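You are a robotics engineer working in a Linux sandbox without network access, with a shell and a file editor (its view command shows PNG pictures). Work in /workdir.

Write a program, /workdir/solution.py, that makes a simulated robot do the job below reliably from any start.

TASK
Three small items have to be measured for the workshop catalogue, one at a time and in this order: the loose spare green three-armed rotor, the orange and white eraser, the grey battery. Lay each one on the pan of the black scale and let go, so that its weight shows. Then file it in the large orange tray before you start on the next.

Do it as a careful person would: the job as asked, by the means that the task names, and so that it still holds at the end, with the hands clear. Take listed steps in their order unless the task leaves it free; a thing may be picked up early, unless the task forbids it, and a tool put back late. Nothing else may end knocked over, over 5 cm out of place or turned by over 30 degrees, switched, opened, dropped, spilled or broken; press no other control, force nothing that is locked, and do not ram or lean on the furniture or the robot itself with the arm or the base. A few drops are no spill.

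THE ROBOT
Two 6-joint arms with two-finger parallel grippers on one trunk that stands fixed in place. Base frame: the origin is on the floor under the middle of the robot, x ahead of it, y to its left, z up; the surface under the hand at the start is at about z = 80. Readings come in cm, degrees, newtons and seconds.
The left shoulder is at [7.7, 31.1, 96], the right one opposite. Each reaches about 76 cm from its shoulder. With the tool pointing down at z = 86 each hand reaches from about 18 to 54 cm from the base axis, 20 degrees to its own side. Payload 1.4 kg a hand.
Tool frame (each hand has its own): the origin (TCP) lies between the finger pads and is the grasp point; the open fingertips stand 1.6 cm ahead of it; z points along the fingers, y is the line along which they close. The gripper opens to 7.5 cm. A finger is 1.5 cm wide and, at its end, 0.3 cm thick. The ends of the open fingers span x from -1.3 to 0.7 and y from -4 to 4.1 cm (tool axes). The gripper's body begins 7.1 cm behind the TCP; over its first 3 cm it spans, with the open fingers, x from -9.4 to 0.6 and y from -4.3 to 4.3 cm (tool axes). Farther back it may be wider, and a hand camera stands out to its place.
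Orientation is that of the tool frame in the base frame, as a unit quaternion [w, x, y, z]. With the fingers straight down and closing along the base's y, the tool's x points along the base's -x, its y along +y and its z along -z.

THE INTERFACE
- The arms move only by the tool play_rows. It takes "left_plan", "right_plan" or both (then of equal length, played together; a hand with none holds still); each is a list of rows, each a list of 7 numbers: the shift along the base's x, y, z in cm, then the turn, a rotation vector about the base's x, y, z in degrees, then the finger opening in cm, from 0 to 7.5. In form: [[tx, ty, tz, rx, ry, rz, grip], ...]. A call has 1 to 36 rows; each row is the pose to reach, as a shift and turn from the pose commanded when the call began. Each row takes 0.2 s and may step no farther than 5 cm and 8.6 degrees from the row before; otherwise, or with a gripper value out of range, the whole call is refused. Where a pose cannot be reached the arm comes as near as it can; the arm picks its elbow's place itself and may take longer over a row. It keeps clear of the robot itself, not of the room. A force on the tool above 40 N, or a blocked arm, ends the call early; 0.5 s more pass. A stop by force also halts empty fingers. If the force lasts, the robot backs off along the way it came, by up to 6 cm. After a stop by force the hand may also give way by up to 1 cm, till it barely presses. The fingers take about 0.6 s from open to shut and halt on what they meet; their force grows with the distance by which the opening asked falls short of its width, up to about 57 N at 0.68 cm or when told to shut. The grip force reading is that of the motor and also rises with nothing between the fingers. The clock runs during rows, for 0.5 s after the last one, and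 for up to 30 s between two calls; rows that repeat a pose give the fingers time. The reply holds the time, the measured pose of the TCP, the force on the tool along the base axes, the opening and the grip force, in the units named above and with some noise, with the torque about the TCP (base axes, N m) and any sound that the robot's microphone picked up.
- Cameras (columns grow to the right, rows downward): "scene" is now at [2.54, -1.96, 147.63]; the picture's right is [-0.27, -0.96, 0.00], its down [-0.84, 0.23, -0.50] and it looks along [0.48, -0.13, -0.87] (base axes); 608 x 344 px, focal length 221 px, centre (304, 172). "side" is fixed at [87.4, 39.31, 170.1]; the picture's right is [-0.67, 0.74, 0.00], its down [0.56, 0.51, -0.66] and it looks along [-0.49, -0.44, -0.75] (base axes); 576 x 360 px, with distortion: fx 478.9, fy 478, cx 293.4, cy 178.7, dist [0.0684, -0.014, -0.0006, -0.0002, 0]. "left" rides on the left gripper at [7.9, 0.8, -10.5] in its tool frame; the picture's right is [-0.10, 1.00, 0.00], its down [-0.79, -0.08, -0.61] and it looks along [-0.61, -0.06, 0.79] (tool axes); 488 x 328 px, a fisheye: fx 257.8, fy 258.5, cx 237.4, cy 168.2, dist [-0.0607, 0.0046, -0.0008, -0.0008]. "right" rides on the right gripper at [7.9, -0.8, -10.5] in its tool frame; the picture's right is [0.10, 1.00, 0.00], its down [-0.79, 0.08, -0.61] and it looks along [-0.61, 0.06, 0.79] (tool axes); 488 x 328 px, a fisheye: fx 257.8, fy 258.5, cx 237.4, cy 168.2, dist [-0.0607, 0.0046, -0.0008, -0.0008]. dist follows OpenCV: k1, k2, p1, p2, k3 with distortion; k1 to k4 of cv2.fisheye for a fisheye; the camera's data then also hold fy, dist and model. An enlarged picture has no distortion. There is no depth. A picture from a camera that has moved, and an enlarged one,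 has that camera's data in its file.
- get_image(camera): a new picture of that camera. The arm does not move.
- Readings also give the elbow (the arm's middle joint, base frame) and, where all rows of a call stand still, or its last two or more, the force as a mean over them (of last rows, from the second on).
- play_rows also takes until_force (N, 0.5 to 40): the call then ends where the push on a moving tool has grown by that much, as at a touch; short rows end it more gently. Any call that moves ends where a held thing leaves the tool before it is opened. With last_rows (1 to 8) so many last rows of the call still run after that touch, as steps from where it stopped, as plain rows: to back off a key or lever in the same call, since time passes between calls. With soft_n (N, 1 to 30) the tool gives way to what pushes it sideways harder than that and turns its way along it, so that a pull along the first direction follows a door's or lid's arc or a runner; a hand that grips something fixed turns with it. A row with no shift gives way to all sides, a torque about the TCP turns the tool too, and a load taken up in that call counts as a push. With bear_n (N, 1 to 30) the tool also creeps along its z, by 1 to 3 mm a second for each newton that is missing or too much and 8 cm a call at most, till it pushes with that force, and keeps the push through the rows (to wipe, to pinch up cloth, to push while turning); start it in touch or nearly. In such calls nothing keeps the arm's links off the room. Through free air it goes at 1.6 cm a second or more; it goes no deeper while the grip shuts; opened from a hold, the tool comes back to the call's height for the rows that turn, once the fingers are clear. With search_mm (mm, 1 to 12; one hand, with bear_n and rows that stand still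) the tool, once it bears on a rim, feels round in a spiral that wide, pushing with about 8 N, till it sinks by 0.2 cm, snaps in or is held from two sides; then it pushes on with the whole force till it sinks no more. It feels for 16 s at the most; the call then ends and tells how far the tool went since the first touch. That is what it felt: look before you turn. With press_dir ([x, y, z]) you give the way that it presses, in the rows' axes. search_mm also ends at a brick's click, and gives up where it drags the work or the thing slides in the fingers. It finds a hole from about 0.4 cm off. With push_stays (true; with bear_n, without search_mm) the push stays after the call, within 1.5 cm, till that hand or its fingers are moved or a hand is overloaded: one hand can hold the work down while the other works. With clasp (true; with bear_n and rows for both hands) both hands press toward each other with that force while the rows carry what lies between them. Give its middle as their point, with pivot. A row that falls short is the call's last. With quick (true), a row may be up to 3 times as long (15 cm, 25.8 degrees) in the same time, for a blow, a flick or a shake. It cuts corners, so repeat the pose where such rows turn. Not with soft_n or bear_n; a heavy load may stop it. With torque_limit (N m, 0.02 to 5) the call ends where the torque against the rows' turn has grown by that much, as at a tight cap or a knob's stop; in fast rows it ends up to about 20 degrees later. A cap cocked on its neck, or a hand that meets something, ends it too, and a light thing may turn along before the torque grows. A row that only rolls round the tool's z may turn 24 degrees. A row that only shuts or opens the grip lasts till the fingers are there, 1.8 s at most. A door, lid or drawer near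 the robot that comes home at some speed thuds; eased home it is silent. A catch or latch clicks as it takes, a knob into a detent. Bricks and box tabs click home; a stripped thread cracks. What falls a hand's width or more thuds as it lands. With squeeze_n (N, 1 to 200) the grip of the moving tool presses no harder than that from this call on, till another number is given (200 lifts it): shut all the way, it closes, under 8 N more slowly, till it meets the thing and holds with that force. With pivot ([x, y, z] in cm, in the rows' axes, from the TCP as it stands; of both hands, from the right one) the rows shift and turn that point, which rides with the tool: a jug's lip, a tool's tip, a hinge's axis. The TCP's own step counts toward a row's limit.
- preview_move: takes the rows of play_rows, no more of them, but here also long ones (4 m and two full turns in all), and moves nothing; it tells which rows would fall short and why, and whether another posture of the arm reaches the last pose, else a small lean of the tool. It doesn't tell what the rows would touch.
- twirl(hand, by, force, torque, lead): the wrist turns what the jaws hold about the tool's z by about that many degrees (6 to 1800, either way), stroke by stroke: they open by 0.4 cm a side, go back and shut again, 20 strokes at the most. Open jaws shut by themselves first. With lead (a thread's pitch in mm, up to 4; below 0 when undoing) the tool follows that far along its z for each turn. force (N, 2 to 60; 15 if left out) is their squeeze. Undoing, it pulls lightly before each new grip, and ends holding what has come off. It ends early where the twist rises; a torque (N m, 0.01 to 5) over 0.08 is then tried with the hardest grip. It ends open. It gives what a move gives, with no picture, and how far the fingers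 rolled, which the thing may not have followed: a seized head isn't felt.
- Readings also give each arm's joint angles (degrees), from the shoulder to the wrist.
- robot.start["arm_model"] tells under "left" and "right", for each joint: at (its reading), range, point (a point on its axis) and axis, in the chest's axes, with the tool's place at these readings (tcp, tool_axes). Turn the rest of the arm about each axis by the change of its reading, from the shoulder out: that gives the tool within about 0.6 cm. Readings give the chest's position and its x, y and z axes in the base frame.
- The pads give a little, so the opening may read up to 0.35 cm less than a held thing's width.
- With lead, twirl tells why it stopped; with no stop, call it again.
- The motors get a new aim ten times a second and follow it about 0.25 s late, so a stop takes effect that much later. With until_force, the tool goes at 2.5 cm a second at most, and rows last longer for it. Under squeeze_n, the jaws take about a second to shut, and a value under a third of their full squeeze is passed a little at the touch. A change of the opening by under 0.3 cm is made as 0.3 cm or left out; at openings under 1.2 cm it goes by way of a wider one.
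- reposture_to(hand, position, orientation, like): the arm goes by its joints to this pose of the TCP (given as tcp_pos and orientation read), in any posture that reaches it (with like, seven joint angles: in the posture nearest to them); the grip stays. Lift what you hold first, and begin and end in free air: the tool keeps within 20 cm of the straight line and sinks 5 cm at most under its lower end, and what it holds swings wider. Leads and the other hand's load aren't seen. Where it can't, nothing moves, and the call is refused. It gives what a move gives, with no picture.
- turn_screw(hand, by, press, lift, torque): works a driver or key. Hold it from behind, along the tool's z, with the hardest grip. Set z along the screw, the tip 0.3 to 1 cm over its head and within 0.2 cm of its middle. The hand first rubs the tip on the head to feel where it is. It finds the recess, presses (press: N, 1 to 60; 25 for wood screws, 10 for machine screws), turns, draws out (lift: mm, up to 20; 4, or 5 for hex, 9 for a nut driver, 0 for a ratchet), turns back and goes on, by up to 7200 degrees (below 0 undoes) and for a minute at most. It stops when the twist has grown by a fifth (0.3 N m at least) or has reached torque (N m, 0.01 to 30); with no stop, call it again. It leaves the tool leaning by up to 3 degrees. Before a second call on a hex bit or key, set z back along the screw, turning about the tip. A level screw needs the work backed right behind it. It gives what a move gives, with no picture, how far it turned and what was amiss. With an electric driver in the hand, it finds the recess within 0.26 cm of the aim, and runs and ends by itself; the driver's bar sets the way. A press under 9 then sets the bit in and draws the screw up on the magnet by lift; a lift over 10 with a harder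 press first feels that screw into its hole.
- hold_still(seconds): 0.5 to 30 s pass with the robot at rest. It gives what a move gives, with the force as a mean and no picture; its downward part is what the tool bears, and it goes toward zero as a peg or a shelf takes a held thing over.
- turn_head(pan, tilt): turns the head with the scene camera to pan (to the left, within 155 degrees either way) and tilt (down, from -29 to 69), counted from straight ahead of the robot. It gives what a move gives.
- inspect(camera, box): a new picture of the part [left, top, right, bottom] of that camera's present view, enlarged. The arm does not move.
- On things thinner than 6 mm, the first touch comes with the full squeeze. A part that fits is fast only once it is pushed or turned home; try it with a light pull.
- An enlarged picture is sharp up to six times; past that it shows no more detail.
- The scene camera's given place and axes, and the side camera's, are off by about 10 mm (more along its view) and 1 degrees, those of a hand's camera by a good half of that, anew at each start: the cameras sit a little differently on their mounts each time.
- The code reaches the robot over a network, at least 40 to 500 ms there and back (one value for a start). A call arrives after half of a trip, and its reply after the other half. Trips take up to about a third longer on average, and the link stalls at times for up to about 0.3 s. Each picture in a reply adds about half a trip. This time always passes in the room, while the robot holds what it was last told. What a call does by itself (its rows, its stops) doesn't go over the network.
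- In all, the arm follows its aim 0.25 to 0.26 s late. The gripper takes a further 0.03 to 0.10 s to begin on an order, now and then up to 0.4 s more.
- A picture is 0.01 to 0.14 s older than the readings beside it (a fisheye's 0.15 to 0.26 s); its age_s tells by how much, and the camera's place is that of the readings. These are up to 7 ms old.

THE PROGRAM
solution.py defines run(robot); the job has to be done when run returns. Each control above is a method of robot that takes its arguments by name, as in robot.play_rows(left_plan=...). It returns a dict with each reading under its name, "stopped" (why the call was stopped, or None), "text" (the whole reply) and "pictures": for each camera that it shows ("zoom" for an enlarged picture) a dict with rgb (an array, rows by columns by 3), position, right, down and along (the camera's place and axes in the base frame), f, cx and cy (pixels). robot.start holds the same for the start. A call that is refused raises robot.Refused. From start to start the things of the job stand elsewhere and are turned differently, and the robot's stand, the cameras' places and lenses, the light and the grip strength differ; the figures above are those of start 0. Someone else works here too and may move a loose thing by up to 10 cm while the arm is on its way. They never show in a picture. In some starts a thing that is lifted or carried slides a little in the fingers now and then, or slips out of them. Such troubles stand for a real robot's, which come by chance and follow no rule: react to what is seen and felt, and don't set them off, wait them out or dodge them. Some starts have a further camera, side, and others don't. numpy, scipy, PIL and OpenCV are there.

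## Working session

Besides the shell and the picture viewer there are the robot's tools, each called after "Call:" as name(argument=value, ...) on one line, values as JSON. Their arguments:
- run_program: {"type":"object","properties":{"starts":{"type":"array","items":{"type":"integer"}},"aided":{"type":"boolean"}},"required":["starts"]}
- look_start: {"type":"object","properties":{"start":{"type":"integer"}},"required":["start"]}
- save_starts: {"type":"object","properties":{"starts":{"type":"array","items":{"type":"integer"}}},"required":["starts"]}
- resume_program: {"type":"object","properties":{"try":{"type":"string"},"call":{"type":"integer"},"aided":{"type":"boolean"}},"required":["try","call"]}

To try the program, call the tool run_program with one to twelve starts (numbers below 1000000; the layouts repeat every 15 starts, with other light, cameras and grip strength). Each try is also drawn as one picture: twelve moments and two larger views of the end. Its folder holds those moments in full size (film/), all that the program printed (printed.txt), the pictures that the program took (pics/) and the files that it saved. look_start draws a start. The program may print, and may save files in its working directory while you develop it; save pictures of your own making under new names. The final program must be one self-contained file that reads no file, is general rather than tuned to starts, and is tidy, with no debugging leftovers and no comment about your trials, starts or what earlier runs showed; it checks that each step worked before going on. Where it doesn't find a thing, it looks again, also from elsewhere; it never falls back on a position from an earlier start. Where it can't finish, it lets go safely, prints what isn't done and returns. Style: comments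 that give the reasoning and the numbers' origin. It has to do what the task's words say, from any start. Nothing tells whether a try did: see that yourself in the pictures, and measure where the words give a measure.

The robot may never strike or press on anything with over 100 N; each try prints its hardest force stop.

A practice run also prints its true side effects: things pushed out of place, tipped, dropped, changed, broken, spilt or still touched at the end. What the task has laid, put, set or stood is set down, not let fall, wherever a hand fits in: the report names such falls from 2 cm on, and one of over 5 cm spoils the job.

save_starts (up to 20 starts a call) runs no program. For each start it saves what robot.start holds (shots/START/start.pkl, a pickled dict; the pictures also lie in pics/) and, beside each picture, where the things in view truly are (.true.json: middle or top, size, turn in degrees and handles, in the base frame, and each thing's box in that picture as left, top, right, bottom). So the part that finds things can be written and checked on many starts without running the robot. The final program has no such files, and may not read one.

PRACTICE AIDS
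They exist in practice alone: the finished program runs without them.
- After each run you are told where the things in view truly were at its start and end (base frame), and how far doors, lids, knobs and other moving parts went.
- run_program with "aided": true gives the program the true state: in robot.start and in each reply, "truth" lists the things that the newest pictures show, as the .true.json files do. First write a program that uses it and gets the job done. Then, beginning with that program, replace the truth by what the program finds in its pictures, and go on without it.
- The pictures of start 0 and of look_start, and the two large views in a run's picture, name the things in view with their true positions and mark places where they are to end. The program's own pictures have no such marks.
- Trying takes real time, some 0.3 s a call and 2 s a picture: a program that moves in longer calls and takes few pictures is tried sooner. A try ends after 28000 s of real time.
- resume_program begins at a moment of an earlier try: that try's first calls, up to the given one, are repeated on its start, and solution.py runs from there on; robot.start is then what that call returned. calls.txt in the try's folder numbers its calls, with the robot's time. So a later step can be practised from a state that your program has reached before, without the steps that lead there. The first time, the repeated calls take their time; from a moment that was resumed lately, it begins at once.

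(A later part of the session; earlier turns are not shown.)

```bash
cd /workdir && sed -n 420,900p main.py
```

```text
        return tcp + tool @ TIP

    def pose(self):
        """The fingertips' place and yaw; the yaw is counted on from the arm's bearing."""
        tip, tool = self.tip(), self.tool()[1]
        yaw = np.degrees(np.arctan2(-tool[0, 1], tool[1, 1]))
        return np.r_[tip[:2], self.bearing(tip) + wrap(yaw - self.bearing(tip))]

    def lean(self):
        fingers = self.tool()[1][:, 2]
        return np.degrees(np.arctan2(fingers[:2] @ unit(self.pose()[2]), -fingers[2]))

    def width(self):
        return self.reading[self.side + '_gripper_width']

    def holding(self):
        return self.opening == 0 and self.width() > 0.3     # half the thinnest item

    def view(self, half=0.46):
        """The part of the fisheye's picture round the fingertips; half is in radians."""
        lens = self.robot.start['pictures'][self.side]
        # The fingertips lie 0.07 above the optical axis, and the ground under them higher still.
        centre = [lens['cx'], lens['cy'] - 0.155 * lens['f']]
        return View(enlarge(self.robot, self.side, centre, half * lens['f']), self.mount)

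    def calibrate(self):
        """Find the shut fingertips, a dark wedge, in the picture: the camera sits up to
        half a centimetre off its given place.  Returns whether they were found."""
        self.grip(0)
        view = self.view()
        tcp, tool = self.tool()
        apex = tcp + tool @ APEX
        column, row = nominal = view.pixels(apex[:2], apex[2])
        scale = view.focal / ((apex - view.position) @ view.axes[2])     # pixels a centimetre
        dark = view.cues[DARK, 1:-1, 1:-1]
        inside = int(row + 3.5 * scale), int(column)
        ground = np.median(dark[int(row - 2 * scale):int(row)])
        regions = cv2.connectedComponents((dark > (dark[inside] + ground) / 2).astype(np.uint8))[1]
        rows, columns = np.nonzero(regions == regions[inside])
        end = columns[rows < rows.min() + 0.3 * scale]
        error = (nominal - [end.mean(), rows.min()]) / scale
        if dark[inside] - ground < 1 or np.ptp(end) > scale or np.abs(error).max() > 1.3:
            return False
        self.mount = self.mount + error
        return True

    # How it moves

    def play(self, rows, **options):
        plan = [[*map(float, row), self.opening] for row in rows]
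        self.reading = self.robot.play_rows(**{self.side + '_plan': plan}, **options)
        if self.reading['stopped']:
            raise Setback(f'the {self.side} arm stopped: {self.reading["stopped"]}')

    def grip(self, opening):
        self.opening = float(opening)
        # The row is repeated since fingers that rub on the ground are slow to get there.
        self.play([np.zeros(6)] * 3, squeeze_n=SQUEEZE)

    def go(self, aim, height, lean, step=3.5, rows=24):
        """Take the fingertips there in a straight line, in calls of at most so many rows.
        The height is made good in every call, so short calls keep a carried thing level."""
        self.parked = False
        goal = np.r_[aim[:2], self.bearing(aim) + wrap(aim[2] - self.bearing(aim)), lean, height]
        for _ in range(30):
            tcp, tool = self.tool()
            now = np.r_[self.pose(), self.lean(), self.tip()[2]]
            way = goal - now
            length = np.linalg.norm(way[[0, 1, 4]])
            # 6 degrees of yaw with 3 of lean stay under the 8.6 allowed for a row.
            needed = 2 + int(max(length / step, abs(way[2]) / 6, abs(way[3]) / 3))
            count, plan = min(needed, rows), []
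            for i in range(1, count + 1):
                x, y, yaw, tilt, z = now + way * i / [needed, needed, needed, needed, count]
                turned = attitude(yaw, tilt)
                plan.append([*([x, y, z] - turned @ TIP - tcp),
                             *Rotation.from_matrix(turned @ tool.T).as_rotvec(degrees=True)])
            self.play(plan)
            if needed <= rows:
                return
        raise Setback(f'the {self.side} hand did not get there')

    def shift(self, way):
        count = max(2, 1 + int(np.linalg.norm(way)))
        self.play([[*(np.array(way) * (i + 1) / count), 0, 0, 0] for i in range(count)])

    def rise(self, height):
        """Straight up.  Friction swallows 1 to 2.5 cm of a command, hence the repeats."""
        for _ in range(4):
            if self.tip()[2] < height - 0.3:
                self.shift([0, 0, height - self.tip()[2]])

    def descend(self, aim, height):
        """Down through free air, steering for the aim."""
        for _ in range(6):
            tip = self.tip()
            if tip[2] > height + 0.25:
                self.shift([*(aim[:2] - tip[:2]), max(height - tip[2], -1.5)])

    def land(self, aim, floor):
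        """Down in steps of 0.4 cm until the hand stays behind, then ease off.

        The force reading is too full of friction to tell a touch, but the height does.
        The arm gives about 4 N a centimetre: a lag of 0.6 cm means a touch where one is
        due, while higher up it must exceed the 2 cm that friction alone can cause."""
        lag = 0
        for _ in range(20):
            tip = self.tip()
            # Only sideways steering: steering outward would disturb the height.
            across = unit(self.bearing(tip) + 90)
            steer = 0 if lag else np.clip((aim[:2] - tip[:2]) @ across, -0.3, 0.3)
            self.shift([*(steer * across), -0.4])
            sunk = tip[2] - self.tip()[2]
            lag = 0 if sunk > 0.25 else lag + 0.4 - sunk
            if lag > (0.6 if self.tip()[2] < floor + 0.9 else 2.0):
                return self.shift([0, 0, 0.5 + 0.6 * lag])
            if self.tip()[2] < floor - 1.5:
                break
        raise Setback(f'the {self.side} hand felt no ground')

    def set_down(self, aim, floor):
        self.land(aim, floor)
        # Fingers that open on the ground would drag the light tray along, so they are
        # first coaxed a millimetre or two off it.
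        ground = self.tip()[2]
        for _ in range(6):
            if self.tip()[2] < ground + 0.1:
                self.shift([0, 0, 0.3])
        self.grip(self.width() + 1.6)

    def convey(self, aim, lean):
        """Carry a thing there level.  The second move makes good what the first fell short."""
        self.rise(CARRY + self.sag)
        for _ in range(2):
            self.go(aim, CARRY + self.sag, lean, step=2, rows=5)

    def park(self):
        """Out to the side and 16 cm up, which leaves the head camera a free view."""
        if not self.parked:
            self.rise(BENCH + 7)
            aim = np.array([26, 52 * self.outward, 20 * self.outward])
            self.go(aim, BENCH + 16, LEANS[0], step=4)
            self.parked = True


# ---------------------------------------------------------------- the job

# Heights of the fingertips over the ground.  They may hang 1.3 cm lower than they are read.
LOOK, CLOSE_LOOK = 7.0, 3.2     # for the hand camera's looks; the second just clears an item
FEEL = 2.2                      # from here on the hand feels its way down
MARGINS = (1.4, 1.0, 0.7)       # room between an open finger and the item, as space allows

Plan = namedtuple('Plan', 'cost arm lean hold margin spot')


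def finger_marks(item, hold, margin):
    """Points, in the item's frame, on the ground that the fingers need."""
    out = item.width / 2 + np.linspace(0.3, margin + 0.5, 4)
    return placed([(x, side * y) for x in (-0.6, 0.6) for side in (-1, 1) for y in out], hold)


class Job:
    def __init__(self, robot):
        self.robot = robot
        self.arms = [Arm(robot, 'left'), Arm(robot, 'right')]
        self.cameras = {}       # the last whole picture of each camera that stands still
        self.poses = {}         # what the last survey found, as the head camera places it
        self.known = {}         # where each thing was last seen or left
        self.tried = {}         # where each item lay when a hand last went for it
        self.misses = Counter()     # failed tries, by item and hold
        self.unread = Counter()     # how often each item lay on the pan with no weight to be read
        self.offsets = []       # (arm, place, where that arm finds what the head sees there)
        self.weighed, self.filed = set(), set()

    # Looking

    def zoom(self, camera, point, height, half):
        """A view of `half` cm to either side of a point."""
        lens = self.cameras[camera]
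        axes = np.array([lens['right'], lens['down'], lens['along']])
        ray = axes @ (np.r_[point[:2], height] - lens['position'])
        centre = [lens['cx'], lens['cy']] + lens['f'] * ray[:2] / ray[2]
        rows, columns = lens['rgb'].shape[:2]
        extent = lens['f'] * half / ray[2] * np.array([1, rows / columns])
        return View(enlarge(self.robot, camera, centre, extent))

    def viewpoints(self):
        """Sets of views of the bench, each with its middle; later ones only on demand."""
        tiles = [np.array([40, y]) for y in (27, -5, -36)]    # overlapping by a tray's length
        for camera in ('scene', 'scene', 'side'):
            if camera in self.cameras:
                yield [(self.zoom(camera, tile, BENCH, 37), tile) for tile in tiles]
        for arm in self.arms:
            views = []
            for y in (35, 10):
                arm.go(np.array([36, y * arm.outward, 0]), BENCH + 15, LEANS[0])
                views.append((arm.view(half=0.8), np.array([42, y * arm.outward])))
            arm.park()
            yield views

    def search(self, views, doubt):
        seen = {}
        for thing in (SCALE, TRAY) + ITEMS:
            floor = (lambda points: floor_under(points, seen)) if thing in ITEMS else flat(BENCH)
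            decoy = compose(seen[SCALE], LOGO) if thing is BATTERY and SCALE in seen else None
            score, pose = max((thing.find(view, middle, 30, floor, self.known.get(thing), decoy)
                               for view, middle in views), key=lambda result: result[0])
            if score >= thing.least + doubt:
                seen[thing] = pose
        return seen

    def survey(self):
        """Find the scale, the tray and the item whose turn it is, and the others if they show."""
        needed = [SCALE, TRAY] + [item for item in ITEMS if item not in self.filed][:1]
        self.poses = found = {}
        for attempt, views in enumerate(self.viewpoints()):
            # The side and hand cameras see more that looks alike, so more is asked of them.
            seen = self.search(views, doubt=0 if attempt < 2 else 0.1)
            # Each camera is off by a few centimetres; what two of them see tells by how much.
            shifts = [found[thing][:2] - seen[thing][:2] for thing in seen if thing in found]
            for thing in seen:
                found.setdefault(thing, seen[thing] + [*np.median(shifts or [(0, 0)], 0), 0])
            missing = [thing.name for thing in needed if thing not in found]
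            if not missing:
                self.known.update(found)
                return
        raise Setback('cannot find the ' + ' or the '.join(missing))

    def lies_in(self, item, place):
        points = placed(item.footprint, self.poses[item])
        return place.area.gap(self.poses[place], points).max() < 0.4    # the doubt in the poses

    def read_scale(self, item):
        """Note the item as weighed if the display shows a weight."""
        scale = self.poses[SCALE]
        view = self.zoom('scene', compose(scale, READOUT[2:]), BENCH + SCALE.floor, 15)
        if not shows_weight(view, scale):
            self.unread[item] += 1
            if self.unread[item] < 3:
                return
            # Laying it a fourth time would not help against glare on the display.
            print(f'Not checked: the {item.name} lies free on the pan, but no weight can be read.')
        self.weighed.add(item)

    def next_move(self):
        """The first item that is not yet weighed and filed, and where it has to go."""
        for item in ITEMS:
            if item not in self.poses:
                if item in self.filed:      # the tray's near wall can hide it
                    continue
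                self.survey()
            if item not in self.weighed and self.lies_in(item, SCALE):
                self.read_scale(item)
            if item not in self.weighed:
                return item, SCALE
            if not self.lies_in(item, TRAY):
                self.filed.discard(item)
                return item, TRAY
            self.filed.add(item)
        return None

    def offset(self, arm, pose):
        """From the head camera's pose of a thing to the arm's: up to 4 cm, mostly the
        camera's error.  The nearest grasp tells it, one by the same arm for choice."""
        if not self.offsets:
            return np.zeros(3)
        return min(reversed(self.offsets), key=lambda entry: np.linalg.norm(entry[1] - pose[:2])
                   + 30 * (entry[0] is not arm))[2]

    # Planning

    def room(self, item, points, floor):
        """The distance from sets of points (..., m, 2) to what stands up from that floor."""
        gaps = [other.gap(self.poses[other], points) for other in ITEMS
                if other is not item and other in self.poses]
        gaps.append(np.abs(TRAY.area.gap(self.poses[TRAY], points) - 0.15) - 0.15)     # its wall
        if floor < BENCH + SCALE.floor:
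            gaps.append(SCALE.gap(self.poses[SCALE], points))
        else:   # The tare button must not be touched, so it gets a berth of its own.
            gaps.append(BUTTON.gap(self.poses[SCALE], points) - 0.8)
        return np.min(gaps, 0).min(-1)

    def spots(self, item, hold, place):
        """Poses for the item in a place, and what each costs."""
        middle = compose(self.poses[place], place.area[2:])
        grid = np.mgrid[-8:9, -5:6].reshape(2, -1).T
        poses = np.concatenate([np.c_[placed(grid, middle), np.full(len(grid), yaw)]
                                for yaw in range(0, 360, 15)])
        points = placed(np.vstack([item.footprint, finger_marks(item, hold, 0.8)]), poses)
        inside = -place.area.gap(self.poses[place], points).max(-1)
        poses, points, inside = poses[inside > 0.5], points[inside > 0.5], inside[inside > 0.5]
        # A thing lands within some 2 cm of its aim, so that much is kept from the edge.
        costs = (3 * np.maximum(2.3 - inside, 0)
                 + 3 * np.maximum(1.5 - self.room(item, points, BENCH + place.floor), 0)
                 + place.pull * np.linalg.norm(poses[:, :2] - middle[:2], axis=1))
        if place is SCALE and item is not ROTOR:
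            # Pointing away from the robot it suits either hand, and cannot roll off the bench.
            costs += 2 * np.abs(unit(poses[:, 2])[:, 1])
        return poses, costs - costs.min()

    def best_spot(self, arm, lean, hold, place, spots, bound=np.inf):
        """The cheapest of the spots that this arm reaches, if it costs less than bound."""
        poses, costs = spots
        aims = compose(poses, hold) + self.offset(arm, self.poses[place])
        costs = costs + arm.strain(aims)
        spot = None
        for i in np.argsort(costs)[:150]:
            if costs[i] >= bound:
                break
            cost = costs[i] + arm.stretch(aims[i], [CARRY], lean)
            if cost < bound:
                bound, spot = cost, poses[i]
        return bound, spot

    def plan(self, item, place):
        """Choose the arm, the hold and the spot.  One lean serves at both ends, so that
        the item is laid as flat as it lay."""
        pose = self.poses[item]
        floor = float(floor_under(pose[:2], self.poses))
        best = Plan(np.inf, *[None] * 5)
        for hold, hold_cost in item.holds:
            hold_cost += 0.4 * self.misses[item, hold] ** 2     # one miss may be chance
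            # The fingers come down within some 0.8 cm of their aim.
            cramp, margin = min(
                (1.5 * (MARGINS[0] - margin) + 8 * max(0.8 - self.room(
                    item, placed(finger_marks(item, hold, margin), pose), floor), 0), margin)
                for margin in MARGINS)
            if hold_cost + cramp >= best.cost:
                continue
            spots = self.spots(item, hold, place)
            for arm in self.arms:
                aim = compose(pose, hold) + self.offset(arm, pose)
                for lean in LEANS:
                    cost = hold_cost + cramp + (lean - LEANS[0]) / 10 + arm.strain(aim)
                    if cost < best.cost:
                        cost += arm.stretch(aim, [floor, floor + LOOK], lean)
                    if cost < best.cost:
                        rest, spot = self.best_spot(arm, lean, hold, place, spots, best.cost - cost)
                        if spot is not None:
                            best = Plan(cost + rest, arm, lean, hold, margin, spot)
        return best if best.arm else None

    # Handling

    def sight(self, arm, item, expected, floor, limit):
        """The item's pose as the hand's camera sees it, if within limit of the expected."""
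        radius = limit + item.mark[0] + 1
        score, pose = item.find(arm.view(), expected, radius, flat(floor), expected, slack=0.5)
        # The fingers hide up to half of the rotor, and shade the other two.
        if score < item.least - 0.08:
            raise Setback(f'the {item.name} is gone from under the hand')
        if not item.close(pose, expected, limit, 25):
            self.known[item] = pose - self.offset(arm, pose)
            raise Setback(f'the {item.name} is not where it was expected')
        return np.r_[pose[:2], expected[2] + wrap(pose[2] - expected[2], item.period)]

    def pick(self, item, plan):
        arm, lean, hold = plan.arm, plan.lean, plan.hold
        listed = self.poses[item]
        floor = float(floor_under(listed[:2], self.poses))
        # An item more than 3 cm off was moved, which voids the plan, unless the head camera
        # has now seen it twice at the same place: then the error is that camera's.
        steady = item in self.tried and item.close(listed, self.tried[item], 0.7, 10)
        self.tried[item] = listed
        pose = listed + self.offset(arm, listed)
        arm.opening = item.width + 2 * plan.margin
        arm.go(compose(pose, hold), floor + LOOK + 1.5, lean)
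        arm.go(compose(pose, hold), floor + LOOK, lean)
        pose = self.sight(arm, item, pose, floor + arm.sag, 6 if steady else 3)
        for _ in range(5):
            arm.go(compose(pose, hold), floor + CLOSE_LOOK + 1.5, lean, step=2)
            arm.descend(compose(pose, hold), floor + CLOSE_LOOK)
            pose = self.sight(arm, item, pose, floor + arm.sag, 2)
            aim = compose(pose, hold)
            if np.any(np.abs(relative(aim, arm.pose())) > [1.2, 0.9, 8]):
                continue
            arm.descend(aim, floor + FEEL)
            arm.land(aim, floor)
            # The fingertips now stand on the ground, so their height is the ground's.
            ground = arm.tip()[2]
            pose = self.sight(arm, item, pose, ground, 2.5)
            ahead, aside, _ = np.abs(relative(compose(pose, hold), arm.pose()))
            if aside < plan.margin - 0.15:      # no finger stands on the item
                arm.sag = float(np.clip(ground - floor, -0.3, 1.3))
                if ahead < 0.8:
                    break
            arm.rise(floor + CLOSE_LOOK + 1.5)
        else:
            raise Setback(f'the fingers did not get round the {item.name}')
        self.offsets.append((arm, listed[:2], np.r_[pose[:2] - listed[:2], 0]))
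        arm.origin = arm.pose(), lean
        arm.grip(0)
        # The pads give, so a width may read 0.35 cm short; more than is due means two things.
        if not arm.holding() or arm.width() > item.width + 0.6:
            arm.grip(item.width + 2 * plan.margin)
            raise Setback(f'the {item.name} was not gripped')

    def has_moved(self, place):
        """Look for the place past the arm that hovers over it, and note it if it has moved."""
        old = self.poses[place]
        score, new = place.find(self.zoom('scene', old, BENCH, 34), old, 18, flat(BENCH), old)
        if score < place.least + 0.1 or place.close(new, old, 1.2, 8):
            return False
        new[2] = old[2] + wrap(new[2] - old[2], place.period)
        for thing, pose in self.poses.items():
            if thing is place or place.gap(old, pose[:2]) < 0:     # what lies in it went along
                self.known[thing] = self.poses[thing] = compose(new, relative(pose, old))
        return True

    def lay(self, item, plan, place):
        arm, lean, hold, spot = plan.arm, plan.lean, plan.hold, plan.spot
        for _ in range(4):
            aim = compose(spot, hold) + self.offset(arm, spot)
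            arm.convey(aim, lean)
            if not arm.holding():
                raise Setback(f'the {item.name} slipped out')
            if not self.has_moved(place):
                if np.linalg.norm(arm.pose()[:2] - aim[:2]) > 1.5:
                    break
                self.known[item] = spot
                arm.descend(aim, BENCH + place.floor + FEEL)
                return arm.set_down(aim, BENCH + place.floor)
            spot = self.best_spot(arm, lean, hold, place, self.spots(item, hold, place))[1]
            if spot is None:
                break
        raise Setback(f'the {item.name} could not be brought to the {place.name}')

    def carry(self, item, place):
        plan = self.plan(item, place)
        if plan is None and place is TRAY and not self.lies_in(item, SCALE):
            # No one arm reaches both ends; the pan, which both reach, serves as a stage.
            place, plan = SCALE, self.plan(item, SCALE)
        if plan is None:
            raise Setback(f'no arm can take the {item.name} to the {place.name}')
        # A hold counts as failed until it has worked, so that others get their turn.
        self.misses[item, plan.hold] += 1
        self.pick(item, plan)
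        try:
            self.lay(item, plan, place)
        except Setback:
            hand = plan.arm.pose() - self.offset(plan.arm, plan.arm.pose())
            self.known[item] = compose(hand, relative(np.zeros(3), np.array(plan.hold)))
            raise
        self.misses[item, plan.hold] -= 1

    def withdraw(self):
        """Put down whatever a hand still holds, and park both."""
        for arm in self.arms:
            if arm.holding():
                # Back where it came from, or, if that has failed once, where the hand is.
                origin, arm.origin = arm.origin, None
                if origin:
                    arm.convey(*origin)
                arm.set_down(arm.pose(), BENCH)
            arm.park()

    def prepare(self):
        self.withdraw()
        # Straight ahead and 60 degrees down, the head has all of the bench in view.
        self.robot.turn_head(pan=0, tilt=60)
        self.cameras['scene'] = self.robot.get_image(camera='scene')['pictures']['scene']
        if 'side' in self.robot.start['pictures']:
            self.cameras['side'] = self.robot.start['pictures']['side']
        for arm in self.arms:
            # The fingertips need a light ground behind them; try further in over the bench.
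            for y in (45, 35, 25):
                arm.go(np.array([28, y * arm.outward, 0]), BENCH + 14, LEANS[0])
                if arm.calibrate():
                    break

    def work(self):
        # Six moves and a last look do the job; the other rounds are for setbacks.
        for _ in range(24):
            try:
                if not self.cameras:
                    self.prepare()
                self.withdraw()
                self.survey()
                move = self.next_move()
                if move is None:
                    return
```

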